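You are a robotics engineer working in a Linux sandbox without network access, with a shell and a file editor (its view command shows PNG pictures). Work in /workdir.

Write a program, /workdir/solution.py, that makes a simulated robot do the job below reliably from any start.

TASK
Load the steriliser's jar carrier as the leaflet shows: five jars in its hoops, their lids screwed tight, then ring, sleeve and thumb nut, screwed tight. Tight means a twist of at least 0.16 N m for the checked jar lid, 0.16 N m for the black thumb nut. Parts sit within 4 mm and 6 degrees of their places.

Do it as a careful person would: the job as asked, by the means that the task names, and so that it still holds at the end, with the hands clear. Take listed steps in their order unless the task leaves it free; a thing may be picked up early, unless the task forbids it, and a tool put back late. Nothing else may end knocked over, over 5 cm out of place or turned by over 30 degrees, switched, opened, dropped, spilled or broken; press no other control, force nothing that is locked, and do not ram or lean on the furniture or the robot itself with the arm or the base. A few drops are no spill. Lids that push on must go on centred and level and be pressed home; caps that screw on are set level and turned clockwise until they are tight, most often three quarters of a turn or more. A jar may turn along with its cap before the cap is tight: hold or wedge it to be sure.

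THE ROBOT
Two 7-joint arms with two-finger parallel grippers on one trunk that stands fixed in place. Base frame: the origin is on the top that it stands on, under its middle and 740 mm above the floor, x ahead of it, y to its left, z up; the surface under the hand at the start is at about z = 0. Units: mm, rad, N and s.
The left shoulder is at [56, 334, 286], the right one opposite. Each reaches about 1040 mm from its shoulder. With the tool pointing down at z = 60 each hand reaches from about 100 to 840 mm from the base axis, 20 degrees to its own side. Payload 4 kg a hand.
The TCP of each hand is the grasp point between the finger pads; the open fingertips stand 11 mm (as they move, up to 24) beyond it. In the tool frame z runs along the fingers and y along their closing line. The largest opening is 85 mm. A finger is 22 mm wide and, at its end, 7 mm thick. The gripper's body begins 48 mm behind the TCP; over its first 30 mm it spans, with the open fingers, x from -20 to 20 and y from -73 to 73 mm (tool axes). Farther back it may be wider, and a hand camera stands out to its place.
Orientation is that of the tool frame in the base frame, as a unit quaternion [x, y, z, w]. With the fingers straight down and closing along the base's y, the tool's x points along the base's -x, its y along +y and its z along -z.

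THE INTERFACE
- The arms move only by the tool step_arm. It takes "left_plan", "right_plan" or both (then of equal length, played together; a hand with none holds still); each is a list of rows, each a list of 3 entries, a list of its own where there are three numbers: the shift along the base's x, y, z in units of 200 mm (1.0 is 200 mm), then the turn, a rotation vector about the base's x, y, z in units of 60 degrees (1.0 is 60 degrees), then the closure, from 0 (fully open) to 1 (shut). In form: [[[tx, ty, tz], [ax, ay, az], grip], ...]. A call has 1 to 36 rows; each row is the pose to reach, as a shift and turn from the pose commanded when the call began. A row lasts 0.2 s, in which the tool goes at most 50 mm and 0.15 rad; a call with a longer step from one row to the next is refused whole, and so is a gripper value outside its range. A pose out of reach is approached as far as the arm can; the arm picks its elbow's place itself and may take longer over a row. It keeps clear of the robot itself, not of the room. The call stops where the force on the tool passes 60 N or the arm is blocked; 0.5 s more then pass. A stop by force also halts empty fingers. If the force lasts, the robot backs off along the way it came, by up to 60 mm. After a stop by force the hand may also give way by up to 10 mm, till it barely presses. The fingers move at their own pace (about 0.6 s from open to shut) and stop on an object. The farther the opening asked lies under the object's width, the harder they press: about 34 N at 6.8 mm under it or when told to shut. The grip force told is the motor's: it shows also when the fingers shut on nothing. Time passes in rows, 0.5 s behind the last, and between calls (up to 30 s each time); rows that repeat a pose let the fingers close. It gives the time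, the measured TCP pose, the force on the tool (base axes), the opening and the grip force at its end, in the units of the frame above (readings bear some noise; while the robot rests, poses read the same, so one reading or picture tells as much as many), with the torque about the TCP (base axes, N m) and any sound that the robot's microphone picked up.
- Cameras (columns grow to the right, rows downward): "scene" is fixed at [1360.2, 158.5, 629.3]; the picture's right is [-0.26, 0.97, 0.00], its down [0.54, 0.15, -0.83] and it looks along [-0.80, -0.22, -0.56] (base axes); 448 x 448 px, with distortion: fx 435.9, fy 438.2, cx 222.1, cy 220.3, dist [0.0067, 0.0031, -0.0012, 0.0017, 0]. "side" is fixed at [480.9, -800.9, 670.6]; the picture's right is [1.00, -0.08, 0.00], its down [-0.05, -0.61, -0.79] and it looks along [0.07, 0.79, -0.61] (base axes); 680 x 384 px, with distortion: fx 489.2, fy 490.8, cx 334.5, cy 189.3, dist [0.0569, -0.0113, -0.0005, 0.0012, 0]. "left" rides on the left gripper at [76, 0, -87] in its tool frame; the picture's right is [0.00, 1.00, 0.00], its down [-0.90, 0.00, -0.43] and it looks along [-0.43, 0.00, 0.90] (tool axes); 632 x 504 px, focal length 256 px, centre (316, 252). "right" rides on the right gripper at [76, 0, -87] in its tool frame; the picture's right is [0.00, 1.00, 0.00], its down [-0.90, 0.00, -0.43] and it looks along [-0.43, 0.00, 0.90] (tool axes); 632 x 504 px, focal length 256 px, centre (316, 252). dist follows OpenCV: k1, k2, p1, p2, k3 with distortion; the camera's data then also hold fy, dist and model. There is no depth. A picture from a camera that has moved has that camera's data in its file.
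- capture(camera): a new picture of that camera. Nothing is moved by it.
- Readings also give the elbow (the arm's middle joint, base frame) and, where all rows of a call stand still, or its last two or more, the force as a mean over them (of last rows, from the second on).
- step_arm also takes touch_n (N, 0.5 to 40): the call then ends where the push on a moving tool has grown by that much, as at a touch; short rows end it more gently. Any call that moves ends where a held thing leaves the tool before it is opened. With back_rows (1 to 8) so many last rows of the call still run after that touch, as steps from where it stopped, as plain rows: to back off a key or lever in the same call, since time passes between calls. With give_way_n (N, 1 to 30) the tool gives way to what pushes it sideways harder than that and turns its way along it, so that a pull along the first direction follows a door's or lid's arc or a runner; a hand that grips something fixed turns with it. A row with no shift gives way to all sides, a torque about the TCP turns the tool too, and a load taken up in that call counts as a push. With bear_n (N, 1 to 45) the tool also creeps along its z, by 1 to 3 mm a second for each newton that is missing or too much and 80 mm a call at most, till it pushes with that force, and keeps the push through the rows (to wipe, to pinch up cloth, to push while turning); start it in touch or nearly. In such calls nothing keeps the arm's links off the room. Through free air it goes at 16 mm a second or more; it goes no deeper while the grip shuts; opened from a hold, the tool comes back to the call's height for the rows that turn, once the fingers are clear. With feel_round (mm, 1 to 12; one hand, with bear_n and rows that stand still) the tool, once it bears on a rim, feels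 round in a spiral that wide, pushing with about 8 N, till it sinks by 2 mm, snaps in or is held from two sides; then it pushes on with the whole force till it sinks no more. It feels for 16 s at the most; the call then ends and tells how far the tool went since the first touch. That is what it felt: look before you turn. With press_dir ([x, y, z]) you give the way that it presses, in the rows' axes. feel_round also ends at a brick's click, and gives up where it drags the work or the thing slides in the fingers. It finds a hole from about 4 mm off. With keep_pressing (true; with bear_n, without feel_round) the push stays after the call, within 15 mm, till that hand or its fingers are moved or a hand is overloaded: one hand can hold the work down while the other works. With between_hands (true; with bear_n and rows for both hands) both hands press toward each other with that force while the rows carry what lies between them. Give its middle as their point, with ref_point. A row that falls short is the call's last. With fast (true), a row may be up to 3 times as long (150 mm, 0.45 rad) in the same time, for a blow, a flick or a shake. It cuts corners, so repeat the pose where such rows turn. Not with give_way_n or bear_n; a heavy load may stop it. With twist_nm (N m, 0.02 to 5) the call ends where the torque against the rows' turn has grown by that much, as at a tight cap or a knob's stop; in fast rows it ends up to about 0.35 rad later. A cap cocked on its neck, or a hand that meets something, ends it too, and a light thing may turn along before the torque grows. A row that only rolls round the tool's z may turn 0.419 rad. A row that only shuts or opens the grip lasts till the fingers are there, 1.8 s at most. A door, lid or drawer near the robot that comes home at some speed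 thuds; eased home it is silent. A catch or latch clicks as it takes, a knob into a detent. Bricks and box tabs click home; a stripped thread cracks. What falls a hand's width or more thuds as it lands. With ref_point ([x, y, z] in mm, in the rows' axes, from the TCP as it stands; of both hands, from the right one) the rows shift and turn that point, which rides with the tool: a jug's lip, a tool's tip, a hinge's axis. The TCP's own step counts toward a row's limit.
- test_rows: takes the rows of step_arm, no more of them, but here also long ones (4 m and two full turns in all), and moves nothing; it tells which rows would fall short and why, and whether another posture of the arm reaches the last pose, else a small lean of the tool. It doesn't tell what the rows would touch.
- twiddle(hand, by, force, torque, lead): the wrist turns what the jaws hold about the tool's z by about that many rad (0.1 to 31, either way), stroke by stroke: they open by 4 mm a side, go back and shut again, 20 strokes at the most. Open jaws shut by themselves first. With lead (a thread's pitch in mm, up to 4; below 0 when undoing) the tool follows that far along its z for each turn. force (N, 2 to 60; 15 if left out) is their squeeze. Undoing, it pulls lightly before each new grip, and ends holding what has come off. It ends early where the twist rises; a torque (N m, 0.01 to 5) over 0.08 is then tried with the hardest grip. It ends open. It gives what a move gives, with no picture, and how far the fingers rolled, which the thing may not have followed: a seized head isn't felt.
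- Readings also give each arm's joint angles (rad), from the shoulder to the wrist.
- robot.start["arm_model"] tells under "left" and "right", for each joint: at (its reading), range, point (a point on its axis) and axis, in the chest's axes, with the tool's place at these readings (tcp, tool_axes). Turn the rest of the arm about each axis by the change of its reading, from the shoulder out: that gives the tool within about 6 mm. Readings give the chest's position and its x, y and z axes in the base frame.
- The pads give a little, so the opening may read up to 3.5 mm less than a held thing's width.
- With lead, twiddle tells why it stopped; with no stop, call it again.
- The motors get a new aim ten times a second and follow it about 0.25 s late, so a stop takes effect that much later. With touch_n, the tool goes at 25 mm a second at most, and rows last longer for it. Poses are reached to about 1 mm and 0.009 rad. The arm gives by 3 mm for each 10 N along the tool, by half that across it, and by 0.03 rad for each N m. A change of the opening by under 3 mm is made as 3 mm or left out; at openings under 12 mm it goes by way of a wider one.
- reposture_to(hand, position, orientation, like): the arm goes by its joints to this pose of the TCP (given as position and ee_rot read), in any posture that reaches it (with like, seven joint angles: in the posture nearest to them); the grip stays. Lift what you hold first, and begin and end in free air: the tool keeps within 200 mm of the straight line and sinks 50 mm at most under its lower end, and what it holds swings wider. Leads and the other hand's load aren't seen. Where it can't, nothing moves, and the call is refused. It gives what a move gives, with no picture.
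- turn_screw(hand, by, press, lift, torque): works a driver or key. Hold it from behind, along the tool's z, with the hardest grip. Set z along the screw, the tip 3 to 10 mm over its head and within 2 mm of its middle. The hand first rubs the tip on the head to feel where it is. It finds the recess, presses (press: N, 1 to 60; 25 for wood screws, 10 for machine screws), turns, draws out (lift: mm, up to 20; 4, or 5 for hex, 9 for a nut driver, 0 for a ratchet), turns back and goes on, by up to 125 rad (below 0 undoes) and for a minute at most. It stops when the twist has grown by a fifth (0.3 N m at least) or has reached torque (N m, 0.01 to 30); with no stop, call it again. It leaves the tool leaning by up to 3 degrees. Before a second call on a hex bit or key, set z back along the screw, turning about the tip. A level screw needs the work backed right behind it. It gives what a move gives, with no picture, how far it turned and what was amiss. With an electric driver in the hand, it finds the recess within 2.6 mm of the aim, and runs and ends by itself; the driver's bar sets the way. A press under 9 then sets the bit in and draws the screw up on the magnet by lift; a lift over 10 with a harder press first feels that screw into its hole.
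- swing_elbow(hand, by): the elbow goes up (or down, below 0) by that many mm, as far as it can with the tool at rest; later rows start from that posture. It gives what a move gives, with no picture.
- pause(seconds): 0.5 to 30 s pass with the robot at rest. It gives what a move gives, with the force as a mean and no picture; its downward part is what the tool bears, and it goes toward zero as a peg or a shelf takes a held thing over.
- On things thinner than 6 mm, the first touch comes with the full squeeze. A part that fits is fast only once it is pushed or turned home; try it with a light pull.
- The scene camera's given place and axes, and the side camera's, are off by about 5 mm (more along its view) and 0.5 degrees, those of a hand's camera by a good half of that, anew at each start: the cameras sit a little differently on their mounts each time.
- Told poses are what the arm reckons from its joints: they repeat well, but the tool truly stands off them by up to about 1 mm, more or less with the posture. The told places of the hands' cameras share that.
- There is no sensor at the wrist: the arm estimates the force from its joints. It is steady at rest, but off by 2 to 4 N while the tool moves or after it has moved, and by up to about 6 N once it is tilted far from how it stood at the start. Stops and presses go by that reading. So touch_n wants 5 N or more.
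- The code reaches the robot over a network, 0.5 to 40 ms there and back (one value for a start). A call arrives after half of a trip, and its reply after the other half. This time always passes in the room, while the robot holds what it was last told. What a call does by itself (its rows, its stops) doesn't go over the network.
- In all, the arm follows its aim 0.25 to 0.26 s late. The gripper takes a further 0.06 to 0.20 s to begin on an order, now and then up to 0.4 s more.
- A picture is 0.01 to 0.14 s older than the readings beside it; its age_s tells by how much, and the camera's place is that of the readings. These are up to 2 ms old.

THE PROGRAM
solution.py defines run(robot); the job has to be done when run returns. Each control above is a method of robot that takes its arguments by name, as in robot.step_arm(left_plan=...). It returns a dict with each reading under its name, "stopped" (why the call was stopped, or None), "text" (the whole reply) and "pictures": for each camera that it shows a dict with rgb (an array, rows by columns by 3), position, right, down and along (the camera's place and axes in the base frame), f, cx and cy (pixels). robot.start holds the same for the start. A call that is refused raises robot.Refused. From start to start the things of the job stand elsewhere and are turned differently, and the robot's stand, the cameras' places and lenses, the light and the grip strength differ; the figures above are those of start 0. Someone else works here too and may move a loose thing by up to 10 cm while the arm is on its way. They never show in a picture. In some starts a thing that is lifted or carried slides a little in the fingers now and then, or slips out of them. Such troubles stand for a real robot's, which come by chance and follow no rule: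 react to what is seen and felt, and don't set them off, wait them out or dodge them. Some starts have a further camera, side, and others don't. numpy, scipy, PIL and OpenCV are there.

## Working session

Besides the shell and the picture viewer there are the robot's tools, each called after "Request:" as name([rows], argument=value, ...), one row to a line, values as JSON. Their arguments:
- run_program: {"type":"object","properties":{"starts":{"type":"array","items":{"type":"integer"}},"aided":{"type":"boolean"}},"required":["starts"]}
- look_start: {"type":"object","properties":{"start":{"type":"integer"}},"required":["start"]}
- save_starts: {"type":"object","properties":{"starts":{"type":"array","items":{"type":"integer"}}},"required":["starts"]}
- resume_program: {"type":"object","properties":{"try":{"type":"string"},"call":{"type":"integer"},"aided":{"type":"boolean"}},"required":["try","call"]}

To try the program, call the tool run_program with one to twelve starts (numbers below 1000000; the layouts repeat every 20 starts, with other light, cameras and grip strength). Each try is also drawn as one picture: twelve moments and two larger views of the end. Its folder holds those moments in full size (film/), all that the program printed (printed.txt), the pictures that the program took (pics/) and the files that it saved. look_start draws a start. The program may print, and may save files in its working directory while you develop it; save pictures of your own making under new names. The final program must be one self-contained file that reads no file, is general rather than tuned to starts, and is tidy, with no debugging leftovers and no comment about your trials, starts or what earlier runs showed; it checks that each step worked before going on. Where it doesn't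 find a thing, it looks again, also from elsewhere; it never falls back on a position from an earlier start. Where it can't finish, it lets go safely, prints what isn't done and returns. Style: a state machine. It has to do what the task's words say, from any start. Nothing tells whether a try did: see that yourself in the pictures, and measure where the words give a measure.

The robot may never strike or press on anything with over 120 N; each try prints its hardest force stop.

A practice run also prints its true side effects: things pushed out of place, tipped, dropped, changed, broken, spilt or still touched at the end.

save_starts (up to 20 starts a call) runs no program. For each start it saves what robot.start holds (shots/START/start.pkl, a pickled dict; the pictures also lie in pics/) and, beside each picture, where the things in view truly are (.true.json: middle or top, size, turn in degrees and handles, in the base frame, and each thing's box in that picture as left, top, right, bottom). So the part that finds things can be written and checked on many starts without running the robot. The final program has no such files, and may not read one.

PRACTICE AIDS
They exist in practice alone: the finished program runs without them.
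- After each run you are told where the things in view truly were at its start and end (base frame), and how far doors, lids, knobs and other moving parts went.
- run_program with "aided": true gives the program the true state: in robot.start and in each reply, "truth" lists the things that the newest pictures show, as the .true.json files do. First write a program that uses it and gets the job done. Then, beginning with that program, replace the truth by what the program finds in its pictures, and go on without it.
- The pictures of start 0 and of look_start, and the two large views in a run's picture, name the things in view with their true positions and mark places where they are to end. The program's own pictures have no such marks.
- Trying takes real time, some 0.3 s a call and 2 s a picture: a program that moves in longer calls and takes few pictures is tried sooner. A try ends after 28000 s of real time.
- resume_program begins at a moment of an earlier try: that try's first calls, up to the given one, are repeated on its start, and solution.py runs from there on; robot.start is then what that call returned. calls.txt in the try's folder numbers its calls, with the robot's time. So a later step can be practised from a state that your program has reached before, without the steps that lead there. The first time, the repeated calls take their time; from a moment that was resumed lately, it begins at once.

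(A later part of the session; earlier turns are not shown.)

```bash
cd /workdir && cat src/b_world.py
```

```text
# ---------------------------------------------------------------- the things and the room they take

SIZES = {"jar": (27.0, 66.0), "lid": (26.0, 10.5), "ring": (74.0, 22.0), "sleeve": (10.0, 40.0), "nut": (16.0, 17.0)}
COUNTS = {"jar": 5, "lid": 5, "ring": 1, "sleeve": 1, "nut": 1}
HUB_RADIUS, RING_THICKNESS = 11.0, 3.0
BOARD_TOP, BOARD_HALF = 12.0, vec(345, 170)
PLATE_TOP, PLATE_RADIUS = 20.4, 103.0
HOOP_TOP, HOOP_RADIUS, HOOP_CIRCLE = 48.0, 33.0, 66.0
POST_TOP, POST_RADIUS = 171.0, 4.0
SEATS = {"jar": PLATE_TOP, "lid": 80.3, "ring": 88.3, "sleeve": 110.3, "nut": 159.0}
ENTRIES = {"jar": HOOP_TOP, "lid": 86.4, "ring": POST_TOP, "sleeve": POST_TOP, "nut": POST_TOP}
SCREWED_DOWN = {"lid": 77.8, "nut": 150.6}
LEAFLET_SIZE = vec(420, 193, 265)
EASY_REACH = 695.0
FIFTH = 2 * np.pi / 5


class Trouble(Exception):
    """A step did not work out."""


class Thing:
    """A round part: its middle, its axis (foot to top), its turn about the vertical and its slot in the carrier."""

    def __init__(self, kind, centre, axis=UP, spin=0.0, slot=None):
        self.kind, self.centre, self.axis, self.spin = kind, np.array(centre, float), unit(axis), spin
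        self.radius, self.height = SIZES[kind]
        self.slot, self.screwed, self.tight = slot, False, False

    def __repr__(self):
        return "%s at (%.1f, %.1f, %.1f), tilted %.0f deg" % (self.kind, *self.centre, math.degrees(self.tilt))

    @property
    def fitted(self):
        return self.slot is not None

    @property
    def flat(self):
        return self.kind in ("lid", "nut", "ring")

    @property
    def tilt(self):
        return angle_between(self.axis, UP)

    @property
    def look(self):
        return "lying " + self.kind if self.tilt > 1.1 and self.kind in ("jar", "sleeve") else self.kind

    @property
    def top(self):
        return self.centre + self.axis * self.height / 2

    @property
    def foot(self):
        return self.centre - self.axis * self.height / 2

    @property
    def grip_width(self):
        return 2 * (HUB_RADIUS if self.kind == "ring" else self.radius)

    def moved(self, R, shift):
        spin = bearing(swing(UP, R @ self.axis).T @ R @ swing(UP, self.axis) @ heading(self.spin))
        return Thing(self.kind, R @ self.centre + shift, R @ self.axis, spin)

    def held_from(self, pose):
        """The same thing in the frame of a tool pose."""
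        return self.moved(pose[1].T, -pose[1].T @ pose[0])

    def adopt(self, other):
        self.centre, self.axis, self.spin = other.centre, other.axis, other.spin

    def cylinders(self):
        if self.kind != "ring":
            return [(self.centre, self.axis, self.radius, self.height / 2)]
        return [(self.centre, self.axis, HUB_RADIUS, self.height / 2),
                (self.foot + self.axis * RING_THICKNESS / 2, self.axis, self.radius, RING_THICKNESS / 2)]

    def shell(self):
        """Points on the outside, for clearance checks."""
        rims = [circle(c + a * h * end, a, r, 12 if r < 40 else 30)
                for c, a, r, h in self.cylinders() for end in ((-1, 0, 1) if h > 10 else (-1, 1))]
        return np.vstack(rims + [self.foot[None]])


def circle(centre, axis, radius, count):
    u, v = across(axis)
    t = np.arange(count)[:, None] * 2 * np.pi / count
    return centre + radius * (np.cos(t) * u + np.sin(t) * v)


class Flat:
    """The place and turn of something that stands level: carrier, board or leaflet."""

    def __init__(self, x, y, yaw):
        self.centre, self.yaw = vec(x, y, 0), float(yaw)

    def __repr__(self):
        return "(%.1f, %.1f), turned %.1f deg" % (*self.centre[:2], math.degrees(self.yaw))

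    def to_base(self, local):
        return np.asarray(local) @ rot(self.yaw * UP).T + self.centre

    def to_local(self, points):
        return (np.asarray(points) - self.centre) @ rot(self.yaw * UP)


def box_distance(local, half):
    d = np.abs(local) - half
    return np.linalg.norm(np.maximum(d, 0), axis=-1) + np.minimum(d.max(-1), 0)


class World:
    """What is known of the table."""

    def __init__(self):
        self.things = []
        self.carrier = self.board = self.leaflet = None
        self.pegs = []

    def of(self, kind, fitted=None):
        return [t for t in self.things if t.kind == kind and fitted in (None, t.fitted)]

    def fitted(self):
        return [t for t in self.things if t.fitted]

    def in_slot(self, kind, slot):
        return next((t for t in self.of(kind) if t.slot == slot), None)

    def free_slots(self, kind):
        return [slot for slot in range(COUNTS[kind]) if self.in_slot(kind, slot) is None]

    def hoop(self, slot):
        return self.carrier.centre + HOOP_CIRCLE * heading(self.carrier.yaw + slot * FIFTH)

    def seat(self, kind, slot):
        """A part as it stands when it has just been set in its slot."""
        place = self.hoop(slot) if kind in ("jar", "lid") else self.carrier.centre
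        if kind == "lid" and self.in_slot("jar", slot):
            place = self.in_slot("jar", slot).centre
        return Thing(kind, at_height(place, SEATS[kind] + SIZES[kind][1] / 2), UP, self.carrier.yaw, slot)

    def move_carrier(self, carrier):
        """Takes a new place of the carrier over, for the parts in it as well."""
        old = self.carrier or carrier
        self.carrier = Flat(*carrier.centre[:2], old.yaw + wrap(5 * (carrier.yaw - old.yaw)) / 5)
        R = rot((self.carrier.yaw - old.yaw) * UP)
        for thing in self.fitted():
            thing.adopt(thing.moved(R, carrier.centre - R @ old.centre))

    def ring_turn(self, ring):
        """How far the ring's spokes are turned from the hoops."""
        return wrap(5 * (ring.spin - self.carrier.yaw)) / 5

    def within_board(self, p):
        """How far a place lies inside the board's edge; below zero outside."""
        return -float(box_distance(self.board.to_local(p)[:2], BOARD_HALF))

    def floor(self, p):
        return BOARD_TOP if self.within_board(p) > 0 else 0.0

    def distance(self, points, skip=()):
        """Distance of points from the nearest thing; skip may name things, "floor" and "carrier"."""
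        shapes = [(vec(-90, 0, 330), unit(vec(-0.3, 0, 1)), 75, 400), (vec(0, 0, 45), UP, 75, 45)]
        shapes += [c for t in self.things if t not in skip for c in t.cylinders()]
        shapes += [(at_height(peg, 19), UP, 5, 7) for peg in self.pegs]
        if self.carrier is not None and "carrier" not in skip:
            standing = [(self.carrier.centre, PLATE_RADIUS, PLATE_TOP), (self.carrier.centre, POST_RADIUS, POST_TOP)]
            standing += [(self.hoop(slot), HOOP_RADIUS, HOOP_TOP) for slot in range(COUNTS["jar"])]
            shapes += [(at_height(place, top / 2), UP, radius, top / 2) for place, radius, top in standing]
        centres, axes, radii, halves = (np.array(column) for column in zip(*shapes))
        flat = points.reshape(-1, 3)
        along = flat @ axes.T - (centres * axes).sum(1)
        square = (flat ** 2).sum(1)[:, None] - 2 * flat @ centres.T + (centres ** 2).sum(1)
        side, end = np.sqrt(np.maximum(square - along ** 2, 0)) - radii, np.abs(along) - halves
        d = np.where((side > 0) & (end > 0), np.sqrt(side ** 2 + end ** 2), np.maximum(side, end)).min(1)
        if "floor" not in skip:
            d = np.minimum(d, flat[:, 2])
            if self.board is not None:
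                d = np.minimum(d, box_distance(self.board.to_local(flat), vec(*BOARD_HALF, BOARD_TOP)))
        return np.minimum(d, self.leaflet_distance(flat)).reshape(points.shape[:-1])

    def relief(self, places, reach, skip=()):
        """Height of the highest thing within reach of each place."""
        places = np.pad(places[..., :2], [(0, 0)] * (places.ndim - 1) + [(0, 1)])
        discs = [(vec(60, 330, 0), 65, 400), (vec(60, -330, 0), 65, 400), (vec(0, 0, 0), 90, 400),
                 (self.carrier.centre, PLATE_RADIUS, HOOP_TOP), (self.carrier.centre, POST_RADIUS, POST_TOP)]
        discs += [(peg, 5, 26) for peg in self.pegs]
        for centre, axis, radius, half in [c for t in self.things if t not in skip for c in t.cylinders()]:
            lean = math.hypot(*axis[:2])
            discs.append((centre, math.hypot(radius, half * lean), centre[2] + half * abs(axis[2]) + radius * lean))
        height = np.where(box_distance(self.board.to_local(places)[..., :2], BOARD_HALF) < reach, BOARD_TOP, 0.0)
        for centre, radius, top in discs:
            near = np.linalg.norm(places[..., :2] - centre[:2], axis=-1) < radius + reach
            height = np.where(near, np.maximum(height, top), height)
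        near = box_distance(self.leaflet.to_local(places)[..., :2], LEAFLET_SIZE[:2] / 2) < reach + 25
        return np.where(near, LEAFLET_SIZE[2], height)

    def low_way(self, start, goal, reach, skip, shoulder, cell=10.0):
        """A way, as seen from above, that keeps over low ground, over the board and within an arm's reach."""
        low = np.minimum(start, goal)[:2] - 260
        count = ((np.maximum(start, goal)[:2] + 260 - low) / cell).astype(int)
        places = low + cell * np.stack(np.indices(count), axis=-1)
        inside = -box_distance(self.board.to_local(np.pad(places, ((0, 0), (0, 0), (0, 1))))[..., :2], BOARD_HALF)
        toll = 1 + np.clip(1 - inside / 50, 0, 3) + np.maximum(self.relief(places, reach + 7, skip) - 14, 0) / 6
        farthest = max(EASY_REACH, gap(start, shoulder), gap(goal, shoulder))
        toll += np.maximum(np.linalg.norm(places - shoulder[:2], axis=-1) - farthest, 0)
        index = np.arange(toll.size).reshape(toll.shape)[2:-2, 2:-2].ravel()
        hops = [(0, 1), (1, 0), (1, 1), (1, -1), (1, 2), (1, -2), (2, 1), (2, -1)]
        ends = np.concatenate([index + i * count[1] + j for i, j in hops])
        lengths = np.repeat([math.hypot(*hop) for hop in hops], len(index))
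        index = np.tile(index, len(hops))
        graph = sparse.csr_matrix((lengths * (toll.flat[index] + toll.flat[ends]), (index, ends)), (toll.size,) * 2)
        first, last = (np.ravel_multi_index(np.round((p[:2] - low) / cell).astype(int), count) for p in (start, goal))
        before = dijkstra(graph, False, first, return_predecessors=True)[1]
        nodes = [last]
        while nodes[-1] != first:
            nodes.append(before[nodes[-1]])
        way = np.vstack([start[:2], places.reshape(-1, 2)[nodes[-2:0:-1]], goal[:2]])
        way[1:-1] = ndimage.uniform_filter1d(way, 3, axis=0)[1:-1]
        return way

    def leaflet_distance(self, points):
        """The leaflet leans back towards its +y; until it is found it may be anywhere."""
        _, depth, height = LEAFLET_SIZE
        if self.leaflet is None:
            return points[:, 2] - height + 10
        local = self.leaflet.to_local(points) - UP * height / 2
        face = local @ unit(vec(0, -height, depth))
        return np.maximum(box_distance(local, LEAFLET_SIZE / 2), face) - 6


# ---------------------------------------------------------------- the arms

FULL_OPENING, SQUEEZE, RETREAT = 85.0, 8.0, 55.0


def fingertip(opening):
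    """How far the fingertips stand beyond the TCP."""
    return float(np.interp(opening, [0, 20, 32, 52, 60, 72, 85], [24, 24, 23.3, 20.5, 18.7, 15.4, 11]))


def hand_spheres(opening):
    """Spheres (x, y, z, radius) in the tool frame that cover the gripper."""
    y, tip, shut = opening / 2, fingertip(opening), 1 - opening / FULL_OPENING
    half = [(x, y + out, tip - back, 0) for x in (-11, 0, 11)
            for out, back in ((0, 0), (7, 0), (0, 12), (12, 10), (0, 25), (13, 24), (0, 38), (14, 38))]
    outer = np.linspace(vec(y + 24, tip - 54), vec(62 - 7 * shut ** 2, -88 + 23 * shut), 4)
    inner = np.linspace(vec(y + 8, tip - 48), vec(13, -82), 4)
    half += [(x, a, b, 10) for x in (-8, 8) for a, b in np.vstack([outer, inner])]
    half += [(0, 10, -66, 18), (0, 28, -82, 20), (-42, 4, -92, 15), (-42, 4, -110, 15), (58, 24, -153, 25)]
    half += [(27 * math.cos(a), 27 * math.sin(a), -108, 13) for a in np.radians([22, 67, 112, 157])]
    middle = [(82, 0, -99, 20), (52, 0, -114, 11), (58, 0, -153, 25)]
    middle += [(0, 0, z, 41) for z in (-135, -170, -205, -240, -275)]
    return np.vstack([half, np.array(half) * vec(1, -1, 1, 1), middle])


def link_spheres(points):
    """Centres and radii of spheres that cover the links, from the foot to the wrist."""
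    shoulder, elbow, wrist = points[:, 1], points[:, 3], points[:, 5]
    foot = points[:, 0] * vec(1, 1, 0)
    centres = [foot + UP * z for z in (25, 70, 115, 160, 205)] + [shoulder]
    centres += [shoulder + (elbow - shoulder) * k / 7 for k in range(1, 8)]
    centres += [elbow + (wrist - elbow) * k / 6 for k in range(1, 7)]
    radii = vec(58, 58, 56, 56, 62, 80, 70, 60, 54, 54, 58, 66, 76, 64, 54, 48, 48, 52, 60)
    return np.stack(centres, axis=1), radii


def between(start, end, count):
    """Evenly spaced poses after start, up to end."""
    turn = rotvec(end[1] @ start[1].T)
    return [(start[0] + (end[0] - start[0]) * k / count, rot(turn * k / count) @ start[1])
            for k in range(1, count + 1)]


def steps_between(start, end, shift, turn):
    return int(max(norm(end[0] - start[0]) / shift, norm(rotvec(end[1] @ start[1].T)) / turn)) + 1


class Rig:
    """The robot with its newest reading."""

    def __init__(self, robot, world):
        self.robot, self.world, self.reading = robot, world, robot.start
        self.hands = [Hand(self, "left"), Hand(self, "right")]

    def call(self, name, **arguments):
        try:
            reply = getattr(self.robot, name)(**arguments)
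        except self.robot.Refused as refusal:
            raise Trouble("%s was refused: %s" % (name, refusal))
        self.reading = {**self.reading, **reply}
        return reply


class Hand:
    """One arm: where it can go without touching anything, and moving it there."""

    def __init__(self, rig, side):
        self.rig, self.world, self.side = rig, rig.world, side
        self.chain = Chain(rig.reading["arm_model"][side], np.array(rig.reading["chest position"]))
        self.aim, self.asked = self.pose, self.opening
        self.load = self.held = None
        self.mount = np.zeros(6)
        way = 1 if side == "left" else -1
        self.parked = min(self.chain.postures(vec(300, 520 * way, 400), tool(-0.6 * way)), key=lambda q: abs(q[2]))
        self.random = np.random.default_rng(0)

    def read(self, name):
        return np.array(self.rig.reading["%s_%s" % (self.side, name)], float)

    @property
    def pose(self):
        return self.read("position"), Rotation.from_quat(self.read("ee_rot")).as_matrix()

    @property
    def joints(self):
        return self.read("joint angles")

    @property
    def opening(self):
        return float(self.read("gripper_width"))

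    def twist_about(self, place):
        """The torque on the tool about the vertical through a place."""
        return float((self.read("torque") + np.cross((self.pose[0] - place) / 1000, self.read("wrist_force")))[2])

    @property
    def carried(self):
        return self.held.moved(self.pose[1], self.pose[0])

    def take(self, thing):
        """Notes that the fingers have closed on a thing, which centres it between them."""
        self.load, self.held = thing, thing.held_from(self.pose)
        spin = self.carried.spin
        self.held.centre[1], self.held.axis = 0, unit(self.held.axis * (1, 0, 1))
        self.held = Thing(thing.kind, self.carried.centre, self.carried.axis, spin).held_from(self.pose)

    def grips(self, thing):
        """Whether the fingers press on something as wide as this thing."""
        return self.read("gripper_force") > 10 and -8 < self.opening - thing.grip_width < 4

    def look(self):
        return View(self.rig.call("capture", camera=self.side)["pictures"][self.side], self.mount, self.opening)

    @property
    def other(self):
        return next(hand for hand in self.rig.hands if hand is not self)

    def spheres(self, q, opening=None):
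        p, R, points, _ = self.chain.forward(q)
        hand = hand_spheres(self.opening if opening is None else opening)
        links, radii = link_spheres(points)
        return p[:, None] + hand[:, :3] @ R.transpose(0, 2, 1), hand[:, 3], links, radii

    def link_room(self, q, beside=None):
        """Room from the arm's links to the things and to the robot itself, the other arm being parked or beside."""
        hand, hand_radii, links, radii = self.spheres(q)
        room = (self.world.distance(links[:, 6:]) - radii[6:]).min(1)
        big = hand_radii >= 15
        moving, moving_radii = np.hstack([links[:, 6:], hand[:, big]]), np.r_[radii[6:], hand_radii[big]]
        own = np.linalg.norm(moving[:, 11:, None] - links[:, None, :8], axis=-1) - moving_radii[11:, None] - radii[:8]
        theirs, _, their_links, _ = self.other.spheres(self.other.parked if beside is None else beside)
        fixed = np.vstack([their_links[0], theirs[0, big]])
        fixed_radii = np.r_[radii[:6] - 10, radii[6:] + 25, hand_radii[big] + 25]
        apart = np.linalg.norm(moving[:, :, None] - fixed, axis=-1) - moving_radii[:, None] - fixed_radii
        return np.minimum(room, np.minimum(own.min((1, 2)) + 10, apart.min((1, 2))))

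    def travel_room(self, q):
        """Room of the whole arm with its load."""
        p, R, _, _ = self.chain.forward(q)
        hand = hand_spheres(self.opening)
        if self.load is not None:
            hand = np.vstack([hand, np.pad(self.held.shell(), ((0, 0), (0, 1)))])
        points = p[:, None] + hand[:, :3] @ R.transpose(0, 2, 1)
        room = (self.world.distance(points, [self.load]) - hand[:, 3]).min(1)
        return np.minimum(room, self.link_room(q, self.other.joints))

    def follow(self, q, poses, spare=1.0):
        """Of postures at the first pose, those that get along straight lines through the others with some spare."""
        start = q = q[self.link_room(q) > 2 + 5 * spare] if len(q) else q
        slack = self.chain.slack(q)
        for a, b in zip(poses, poses[1:]):
            for p, R in between(a, b, steps_between(a, b, 60, 0.5)):
                if not len(q):
                    break
                q, good = self.chain.refine(q, p, R)
                good &= (self.chain.slack(q) > 0.05 + 0.07 * spare) & (q[:, 3] > 0.25 + 0.2 * spare)
                good &= self.link_room(q) > 2 + 5 * spare
                start, q, slack = start[good], q[good], np.minimum(slack, self.chain.slack(q))[good]
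        return start, slack

    def posture_for(self, poses, origin=None):
        """The best posture from which to go through these poses, and its cost; None where there is none."""
        q, slack = self.follow(self.chain.postures(*poses[0]), poses)
        if not len(q):
            return None, math.inf
        origin = self.joints if origin is None else origin
        change = np.abs(q - origin)
        cost = (change.max(1) + 0.15 * change.sum(1) + 0.8 * np.abs(q[:, 2]) + 6 * np.maximum(0.3 - slack, 0)
                + 3 * np.maximum(0.7 - q[:, 3], 0) + np.maximum(50 - self.link_room(q), 0) / 25)
        return q[cost.argmin()], float(cost.min())

    def trace(self, poses, **stops):
        """Passes through poses, one in each row; tells whether a stop that was asked for ended that."""
        grip = float(np.clip(1 - self.asked / FULL_OPENING, 0, 1))
        for first in range(0, len(poses), 36):
            part, (p, R) = poses[first:first + 36], self.aim
            rows = [[((q - p) / 200).tolist(), (rotvec(S @ R.T) / (np.pi / 3)).tolist(), grip] for q, S in part]
            stopped = self.rig.call("step_arm", **{self.side + "_plan": rows}, **stops)["stopped"]
            if not stops and not stopped and not self.is_at(part[-1]):
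                self.rig.call("pause", seconds=1.0)
            missed = not stops and not self.is_at(part[-1])
            self.aim = self.pose if stopped or missed or "bear_n" in stops else part[-1]
            if missed or stopped and (not stops or self.load is not None and "left the tool" in stopped):
                raise Trouble("the %s hand did not get where it was sent (%s)" % (self.side, stopped))
            if stopped:
                return True
        return False

    def is_at(self, pose):
        return norm(self.pose[0] - pose[0]) < 3.5 and norm(rotvec(self.pose[1] @ pose[1].T)) < 0.04

    def line(self, p=None, R=None, opening=None, pace=45.0, turn=0.14, dwell=0, **stops):
        goal = (self.aim[0] if p is None else np.array(p, float), self.aim[1] if R is None else R)
        self.asked = self.asked if opening is None else float(np.clip(opening, 0, FULL_OPENING))
        return self.trace(between(self.aim, goal, steps_between(self.aim, goal, pace, turn)) + [goal] * dwell, **stops)

    def set_opening(self, opening):
        self.line(opening=opening, dwell=1, twist_nm=2)

    def reach(self, pose):
        """Brings the open fingers round a thing, and stops if they meet it."""
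        if self.line(*pose, pace=8, touch_n=10) and norm(self.pose[0] - pose[0]) > 3:
            raise Trouble("the %s fingers met something on their way" % self.side)

    def grip(self, thing):
        self.set_opening(thing.grip_width - SQUEEZE)
        if not self.grips(thing):
            raise Trouble("the %s fingers did not close on the %s" % (self.side, thing.kind))

    def let_go(self, back=RETREAT):
        """Opens the fingers and draws them back along themselves, and off the post if they are round that."""
        if self.read("gripper_force") > 5:
            self.set_opening(self.opening + 11)
        self.load = None
        p = self.aim[0] - back * self.aim[1][:, 2]
        if self.world.carrier is not None and gap(p, self.world.carrier.centre) < 25:
            p[2] = max(p[2], POST_TOP + 44)
        if self.line(p, pace=30, twist_nm=2):
            self.line(p, pace=30, twist_nm=2)

    def free_between(self, a, b, room):
        """Whether the way keeps the wanted room, or near its two ends at least the room that there is."""
        count = int(np.abs(b - a).max() / 0.12 + np.abs(b - a)[:4].max() / 0.03) + 2
        q = np.linspace(a, b, count)
        moved = np.linalg.norm(self.chain.forward(q)[0][:, None] - room[0], axis=-1)
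        needed = np.minimum(room[2], (room[1] + 0.025 * min(room[2], 6) * moved).min(1))
        return all((self.travel_room(q[i::4]) >= needed[i::4]).all() for i in range(min(4, count)))

    def raised(self, q, lift):
        """A posture like q with the hand higher, or as much of that as the arm allows."""
        p, R, _, _ = self.chain.forward(q)
        up, good = self.chain.refine(q, p[0] + UP * lift, R[0], 14)
        if good[0] and self.chain.slack(up)[0] > 0.08 and up[0, 3] > 0.25:
            return up[0]
        return q - vec(0, np.sign(q[1]) * lift / max(gap(p[0], self.chain.shoulder), 300), 0, 0, 0, 0, 0)

    def route(self, goal, margin):
        """Postures to pass on a free way to the goal posture."""
        start = self.joints
        ends = np.array([start, goal])
        room = (self.chain.forward(ends)[0], self.travel_room(ends) - (1 if margin > 2 else 5), margin)
        if room[1][1] < -4 * (margin <= 2):
            return None

        def shortened(way):
            if not all(self.free_between(a, b, room) for a, b in zip(way, way[1:]) if a is not b):
                return None
            kept = [way[0]]
            for here, after in zip(way[1:], way[2:]):
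                if not self.free_between(kept[-1], after, room):
                    kept.append(here)
            return kept[1:] + [goal]

        if self.free_between(start, goal, room):
            return [goal]
        heights = room[0][:, 2]
        for level in sorted(set(heights.max() + vec(0, 45, 100)) | {240, 300, 370, 440}):
            tops = [self.raised(q, level - z) if level > z + 10 else q for q, z in zip((start, goal), heights)]
            way = shortened([start, *tops, goal])
            if way:
                return way
        for _ in range(80):
            tops = [self.raised(q, self.random.uniform(20, 300)) for q in (start, goal)]
            middle = (tops[0] + tops[1]) / 2 + self.random.normal(size=7) * vec(0.4, 0.3, 0.4, 0.3, 0.3, 0.3, 0.6)
            if self.chain.slack(middle) > 0.1 and middle[3] > 0.3 and self.travel_room(middle)[0] > margin:
                way = shortened([start, tops[0], middle, tops[1], goal])
                if way:
                    return way
        return None

    def travel(self, goal):
        """Goes to a posture through free air, in pieces short enough to be followed as planned."""
        way = self.route(goal, 25) or self.route(goal, 14) or self.route(goal, 6) or self.route(goal, 1)
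        if way is None:
            raise Trouble("the %s arm has no free way" % self.side)
        for q in way:
            start = self.joints
            if np.abs(q - start).max() < 0.01:
                continue
            for piece in np.linspace(start, q, self.pieces(start, q) + 1)[1:]:
                p, R, _, _ = self.chain.forward(piece)
                stopped = self.rig.call("reposture_to", hand=self.side, position=p[0].tolist(), like=piece.tolist(),
                                        orientation=Rotation.from_matrix(R[0]).as_quat().tolist())["stopped"]
                self.aim = (p[0], R[0])
                if stopped or norm(self.pose[0] - p[0]) > 4:
                    self.aim = self.pose
                    raise Trouble("the %s arm was held up on its way (%s)" % (self.side, stopped))

    def pieces(self, a, b):
        for count in range(1, 6):
            path = self.chain.forward(np.linspace(a, b, 8 * count + 1))[0]
            parts = [path[8 * i:8 * i + 9] for i in range(count)]
            if all(np.linalg.norm(part - np.linspace(part[0], part[-1], 9), axis=1).max() < 130
                   and part[:, 2].min() > min(part[0, 2], part[-1, 2]) - 30 for part in parts):
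                return count
        return 6

    def park(self):
        if norm(self.pose[0] - self.chain.forward(self.parked)[0][0]) > 10:
            self.travel(self.parked)

    def go(self, poses):
        """Goes to the first of these poses in a posture from which the others can be reached."""
        q, _ = self.posture_for(poses)
        if q is None:
            raise Trouble("the %s hand cannot reach there" % self.side)
        self.travel(q)
```

```bash
cd /workdir && cat src/e_plan.py
```

```text
# ---------------------------------------------------------------- planning how a part is taken and carried

# Height of the grip above the part's foot, how far the fingertips pass that, and the opening on the way in.
GRIPS = {"jar": (46, 8, 75), "lid": (6, 4, 66), "ring": (18, 4, 45), "sleeve": (26, 4, 40), "nut": (9, 4, 50)}
STROKE = 1.2
CLEARANCE = 7.0
RAISES = 17, 70, 240
# How steeply the hand that holds a jar comes down and how far the hand on its lid leans away, the handiest first.
SLANTS = np.radians([(14, 0), (20, 0), (25, 0), (30, 0), (30, 10), (35, 10), (35, 0), (35, 20), (40, 10), (40, 20),
                     (40, 0), (45, 20), (45, 10), (50, 20), (50, 10)])
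CLAMP_OPENING, CLAMP_RETREAT = 63.0, 100.0


def grasp_pose(world, thing, R):
    """The tool's pose, with these axes, in which the pads lie on the thing; None where there is no room."""
    level, overlap, opening = GRIPS[thing.kind]
    lean = -float(R[:, 0] @ thing.axis)
    corner = np.clip(25 * lean, -7, 7) if thing.flat else 0
    if not thing.flat:
        level += (thing.height / 2 - level) * abs(lean)
    p = thing.foot + level * thing.axis - R @ (corner, 0, fingertip(thing.grip_width) - overlap)
    for lift in np.arange(0, 3.1, 0.5):
        pose = p + lift * (thing.axis if thing.flat else UP), R
        if min(room(world, [pose], opening)[0], room(world, [pose], thing.grip_width, [thing])[0]) > 1.4:
            return pose
    return None


def room(world, poses, opening, skip=()):
    """The gripper's distance from the nearest thing in each pose."""
    hand = hand_spheres(opening)
    points = np.array([p + hand[:, :3] @ R.T for p, R in poses])
    return (world.distance(points, skip) - hand[:, 3]).min(1)


def looking_poses(pose, side):
    """Two poses on the way to a grasp from which the thing is measured."""
    p, R = pose
    return [(p - 110 * R[:, 2] + 45 * side * R[:, 1], R), (p - 55 * R[:, 2], R)]


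def turned(pose, angle, about):
    """A tool pose turned about the vertical through a place."""
    return about + rot(angle * UP) @ (pose[0] - about), rot(angle * UP) @ pose[1]


def thinned(poses, shift=28.0, turn=0.14):
    """Evenly paced poses along the same path, which start and end slowly."""
    dense = [p for a, b in zip(poses, poses[1:]) for p in between(a, b, steps_between(a, b, shift / 7, turn / 7))]
    kept = [poses[0]]
    for i, (pose, after) in enumerate(zip(dense, dense[1:])):
        ease = min(1, 0.35 + min(i, len(dense) - i) / 20)
        if steps_between(kept[-1], after, shift * ease, turn) > 1:
            kept.append(pose)
    return kept[1:] + [poses[-1]]


class Carry:
    """The ways of taking a held thing to a goal, just above what lies between, so that a slip does no harm."""

    def __init__(self, hand, load, goal):
        self.hand, self.world, self.load, self.goal = hand, hand.world, load, goal
        self.reach = load.radius if load.look == load.kind else math.hypot(load.radius, load.height / 2)
        self.way = None

    def endings(self, start, held):
        """Turns about the vertical, the best first, each with the poses that set the thing down."""
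        goal, kind, thing = self.goal, self.goal.kind, held.moved(start[1], start[0])
        righting = swing(thing.axis, UP if goal.tilt < 0.1 else at_height(thing.axis, 0))
        if goal.tilt > 0.1:
            turns = wrap(bearing(goal.axis) - bearing(thing.axis)) + np.pi * np.arange(-1, 2)
        elif kind == "ring" and goal.fitted:
            turns = (goal.spin - thing.spin) % FIFTH + FIFTH * np.arange(-4, 4)
        else:
            turns = np.radians(np.arange(-240, 241, 15))
        skip = [self.load, "floor"] + [t for t in self.world.fitted() if kind == "lid" and t.slot == goal.slot]
        skip += ["carrier"] * (goal.fitted and ENTRIES[kind] == POST_TOP)
        options = []
        for turn in turns:
            R = rot(turn * UP) @ righting @ start[1]
            poses = [(goal.centre - R @ held.centre, R)]
            if goal.fitted and kind in SCREWED_DOWN:
                poses += [turned(poses[0], angle, goal.centre) for angle in (-STROKE / 2, -STROKE)]
            poses.append((poses[-1][0] - RETREAT * R[:, 2], poses[-1][1]))
            free = room(self.world, poses, goal.grip_width + 10, skip).min()
            if free > 2 and room(self.world, poses[:1], goal.grip_width, [self.load] + skip[2:])[0] > -1:
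                options.append((0.4 * abs(turn) + 0.4 * max(12 - free, 0), turn, righting, poses))
        return [option[1:] for option in sorted(options, key=lambda option: option[0])]

    def path(self, start, held, turn, righting):
        """Poses from the start to just above the goal, and by how much the hand's size made them higher."""
        world, shell = self.world, held.shell()
        if self.way is None:
            self.way = world.low_way(start[0] + start[1] @ held.centre, self.goal.centre,
                                     max(self.reach, held.grip_width / 2 + 14) + 6, [self.load],
                                     self.hand.chain.shoulder)
        along = np.r_[0, np.linalg.norm(np.diff(self.way, axis=0), axis=1).cumsum()]
        share = np.linspace(0, 1, int(max(along[-1] / 10, (abs(turn) + norm(rotvec(righting))) / 0.07)) + 2)
        axes = [rot(turn * k * UP) @ rot(rotvec(righting) * k) @ start[1] for k in np.clip(share * 1.15, 0, 1)]
        places = np.column_stack([np.interp(share * along[-1], along, w) for w in (*self.way.T, 0 * along)])
        ground = world.relief(places, self.reach + 6, [self.load])
        ground += np.where(ground > BOARD_TOP, 3, 0)
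        places -= [R @ held.centre for R in axes]
        lowest = places[:, 2] = ground + CLEARANCE - [(shell @ R[2]).min() for R in axes]
        for _ in range(30):
            tight = room(world, list(zip(places, axes)), held.grip_width, [self.load]) < 4
            if not tight.any():
                break
            places[tight, 2] += 8
        raised = (places[:, 2] - lowest).max()
        apart = np.abs(share[:, None] - share) * max(along[-1], 40)
        places[:, 2] = (places[:, 2] - 2.5 * np.maximum(apart - 10, 0)).max(1)
        return thinned([start, (at_height(start[0], places[0, 2]), start[1]), *zip(places, axes)]), raised

    def options(self, start, held, most_raised, count):
        """Paths that end within the arm's reach, each with the poses that follow it."""
        for turn, righting, ending in self.endings(start, held):
            if self.hand.posture_for(ending)[0] is None:
                continue
            path, raised = self.path(start, held, turn, righting)
            if raised <= most_raised:
                yield path, ending
            count -= 1
            if not count:
                return

    def posture(self, grasp, side, most_raised):
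        """The posture at the first look from which the whole transfer can be made, or None."""
        for path, ending in self.options(grasp, self.load.held_from(grasp), most_raised, 4):
            posture = self.hand.posture_for(looking_poses(grasp, side) + [grasp] + path[1::2] + ending)[0]
            if posture is not None:
                return posture
        return None


class Transfer:
    """One part's way from where it is to a goal: its slot in the carrier, or a free place on the board."""

    def __init__(self, hand, thing, goal, pose, side, posture):
        self.hand, self.thing, self.goal, self.pose, self.side, self.posture = hand, thing, goal, pose, side, posture


class Clamp:
    """How two hands share a closed jar: one holds it from the side, just above its hoop, the other turns the lid.

    The fingers of both lie in the same two planes, so each takes the jar with the edge of its pads alone,
    and the steeper the holder comes down, the less the other may turn to either side.
    """

    def __init__(self, holder, way, slant, rolls):
        self.holder, self.turner, self.way, (self.rise, lean) = holder, holder.other, heading(way), slant
        self.axes = tool(way + np.pi, np.pi / 2 - self.rise) @ rot(rolls[0] * UP), tool(way, lean) @ rot(rolls[1] * UP)
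        self.sweep = min(0.3, (0.215 + 0.18 * lean) / self.rise - 0.2)
        self.side = self.postures = None

    def holding(self, lid, back=0.0):
        R = self.axes[0]
        corner = at_height(lid.centre, HOOP_TOP + 2.5) + (22 * math.sin(self.rise) - 5) * self.way
        return corner + 11 * np.sign(R[2, 0]) * R[:, 0] - (fingertip(2 * SIZES["jar"][0]) + back) * R[:, 2], R

    def turning(self, lid, angle=0.0, back=0.0):
        R = self.axes[1]
        tips = at_height(lid.centre, SCREWED_DOWN["lid"] + 4) - 5.5 * np.sign(R[:, 0] @ self.way) * R[:, 0]
        return turned((tips - (fingertip(lid.grip_width) + back) * R[:, 2], R), angle, lid.centre)

    def cost(self, lid):
        """Finds the postures from which both arms come in, and tells how awkward that is."""
        world, hands = self.holder.world, (self.holder, self.turner)
        skip = [lid, world.in_slot("jar", lid.slot)]
        held = [self.holding(lid, back) for back in np.linspace(CLAMP_RETREAT, 0, 5)]
        turns = [self.turning(lid, 0, back) for back in np.linspace(CLAMP_RETREAT, 25, 4)]
        turns += [self.turning(lid, angle) for angle in (self.sweep, 0, -self.sweep)]
        if room(world, held, CLAMP_OPENING, skip).min() < 1.5:
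            return math.inf
        self.side = max((1, -1), key=lambda side: room(world, looking_poses(turns[-2], side), CLAMP_OPENING).min())
        turns = looking_poses(turns[-2], self.side) + turns
        body = hand_spheres(CLAMP_OPENING)
        body = body[body[:, 3] > 0]
        bodies = [(p + body[:, :3] @ R.T, body[:, 3]) for p, R in (held[-1], turns[-1], turns[-2], turns[-3])]
        free = min(room(world, held, CLAMP_OPENING, skip + ["carrier"]).min(),
                   room(world, turns, CLAMP_OPENING, skip).min(), *(apart(*bodies[0], *b) - 4 for b in bodies[1:]))
        if free < 2.5:
            return math.inf
        self.postures, costs = zip(self.holder.posture_for(held[::2]), self.turner.posture_for(turns[:2] + turns[-3:]))
        if sum(costs) == math.inf or self.turner.link_room(self.postures[1][None], self.postures[0])[0] < 8:
            return math.inf
        arms = [hand.spheres(hand.chain.refine(q, *pose, 20)[0], CLAMP_OPENING)
                for hand, q, pose in zip(hands, self.postures, (held[-1], turns[-2]))]
        if min(apart(a[2][0], a[3], b[i][0], b[i + 1]) for a, b in (arms, arms[::-1]) for i in (0, 2)) < 30:
            return math.inf
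        return sum(costs) + 1.5 * max(8 - free, 0)


def apart(centres, radii, other_centres, other_radii):
    """The least distance between two sets of spheres."""
    return (np.linalg.norm(centres[:, None] - other_centres, axis=-1) - radii[:, None] - other_radii).min()


class Planner:
    """Chooses hand, grasp and path. What cannot be fitted straight from above is first stood on the board."""

    def __init__(self, rig):
        self.rig, self.world = rig, rig.world
        self.random, self.variety = np.random.default_rng(0), 0.0
        self.effort = 0

    def plan(self, things):
        """The transfer to be made next with one of these things, or None; awkward ones are tried last."""
        things = sorted(things, key=lambda thing: gap(thing.centre, self.world.carrier.centre))
        for self.effort in range(len(RAISES)):
            for planner in self.fitting, self.standing, self.laying:
                for thing in things:
                    transfer = planner(thing)
                    if not transfer and thing.look == "lying sleeve":
                        thing.axis = -thing.axis
                        transfer = planner(thing)
                    if transfer:
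                        return transfer
        return None

    def clamp(self, lid):
        """The handiest way of holding a jar while its lid is turned, or None."""
        ways = bearing(lid.centre - self.world.carrier.centre) + np.radians(np.arange(-50, 51, 5))
        for slant in SLANTS:
            clamps = [Clamp(hand, way, slant, rolls) for hand in self.rig.hands for way in ways
                      for rolls in itertools.product((0, np.pi), repeat=2)]
            costs = [clamp.cost(lid) + self.variety * self.random.random() for clamp in clamps]
            if min(costs) < math.inf:
                return clamps[int(np.argmin(costs))]
        return None

    def hands_for(self, thing):
        """The hands that may take a thing, the nearer first."""
        near, far = sorted(self.rig.hands, key=lambda hand: gap(hand.chain.shoulder, thing.centre))
        farther = gap(far.chain.shoulder, thing.centre) - gap(near.chain.shoulder, thing.centre)
        return [near, far] if farther < 230 or self.effort else [near]

    def fitting(self, thing):
        if thing.tilt > 0.07:
            return None
        goals = [self.world.seat(thing.kind, slot) for slot in self.world.free_slots(thing.kind)]
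        first = self.world.leaflet.centre if thing.kind == "jar" else self.hands_for(thing)[0].chain.shoulder
        return self.transfer(thing, [0], sorted(goals, key=lambda goal: gap(goal.centre, first)), None)

    def standing(self, thing):
        goals = [Thing(thing.kind, spot + UP * thing.height / 2) for spot in self.spots(thing)]
        leans = [0, 15, 30, 45, 60] if thing.look == thing.kind else [45, 60, 72][:2 + self.effort]
        return self.transfer(thing, leans, goals, self.fitting)

    def laying(self, thing):
        """A lying thing that cannot be stood up where it is is first laid somewhere handier."""
        if thing.look == thing.kind:
            return None
        shoulder = self.hands_for(thing)[0].chain.shoulder
        goals = [Thing(thing.kind, spot + UP * thing.radius, way * np.cross(UP, spot - shoulder))
                 for spot in self.spots(thing) for way in (1, -1)]
        return self.transfer(thing, [90, 105, 120, 135], goals, self.standing)

    def leads_on(self, thing, goal, planner):
        """Whether the next transfer could be planned with the thing at this goal."""
        present = Thing(thing.kind, thing.centre, thing.axis, thing.spin)
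        thing.adopt(goal)
        try:
            return planner(thing) is not None
        finally:
            thing.adopt(present)

    def spots(self, thing):
        """Free places on the board: the handiest for one arm, then the handiest for both."""
        world = self.world
        local = np.stack(np.meshgrid(*(np.arange(-h, h, 10.0) for h in BOARD_HALF), [BOARD_TOP]), -1).reshape(-1, 3)
        places, inside = world.board.to_base(local), -box_distance(local[:, :2], BOARD_HALF)
        size = thing.radius if thing.look == thing.kind else thing.height / 2 + 10
        free = np.min([world.distance(places + UP * z, [thing, "floor"]) for z in (5, 40)], axis=0) - size
        cost = (np.linalg.norm(places - thing.centre, axis=1) + 5 * np.maximum(55 - free, 0)
                + 5 * np.maximum(size + 40 - inside, 0) + 2 * np.maximum(130 - world.leaflet_distance(places), 0))
        cost[(free < 14) | (inside < size + 8)] = np.inf
        reaches = [np.linalg.norm(places[:, :2] - hand.chain.shoulder[:2], axis=1) for hand in self.rig.hands]
        strain = [4 * np.maximum(np.maximum(400 - reach, reach - 640), 0) for reach in reaches]
        return [*peaks(places, -cost - np.minimum(*strain), 70, 3), *peaks(places, -cost - np.maximum(*strain), 70, 3)]

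    def grasps(self, hand, thing, lean):
        """Grasps of the thing that the hand can reach, the best first."""
        if thing.tilt < 0.07:
            yaws = np.radians(np.arange(0, 360, 15))
        else:
            yaws = bearing(thing.axis) + np.radians([0, 180, 15, -15, 165, 195] + [35, -35, 145, 215] * thing.flat)
        found, opening = [], GRIPS[thing.kind][2]
        for yaw, pitch in itertools.product(yaws, {lean, -lean}):
            R = swing(UP, thing.axis) @ tool(yaw, math.radians(pitch))
            pose = grasp_pose(self.world, thing, R) if R[2, 2] < -0.3 else None
            if pose is None or not len(hand.chain.postures(*pose)):
                continue
            for side in 1, -1:
                poses = looking_poses(pose, side)
                cost = hand.posture_for(poses + [pose])[1] if room(self.world, poses, opening).min() > 8 else math.inf
                if cost < math.inf:
                    free = room(self.world, [pose], opening, [thing, "floor"])[0]
                    cost += self.variety * self.random.random()
                    found.append((cost + 0.4 * max(14 - free, 0) + 6 * abs(R[2, 1]), pose, side))
                    break
        return [grasp[1:] for grasp in sorted(found, key=lambda grasp: grasp[0])]

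    def transfer(self, thing, leans, goals, next_planner):
        """The first workable transfer, with the least lean of the hand against the thing's axis."""
        hands, dead_ends = self.hands_for(thing), []
        carries = [Carry(hand, thing, goal) for hand in hands for goal in goals]
        for lean in leans:
            for hand in hands:
                grasps = self.grasps(hand, thing, lean)
                for carry in (carry for carry in carries if carry.hand is hand and carry.goal not in dead_ends):
                    for pose, side in grasps[:3] + grasps[3::4]:
                        posture = carry.posture(pose, side, RAISES[self.effort])
                        if posture is None:
                            continue
                        if next_planner is None or self.leads_on(thing, carry.goal, next_planner):
                            return Transfer(hand, thing, carry.goal, pose, side, posture)
                        dead_ends.append(carry.goal)
                        break
        return None
```

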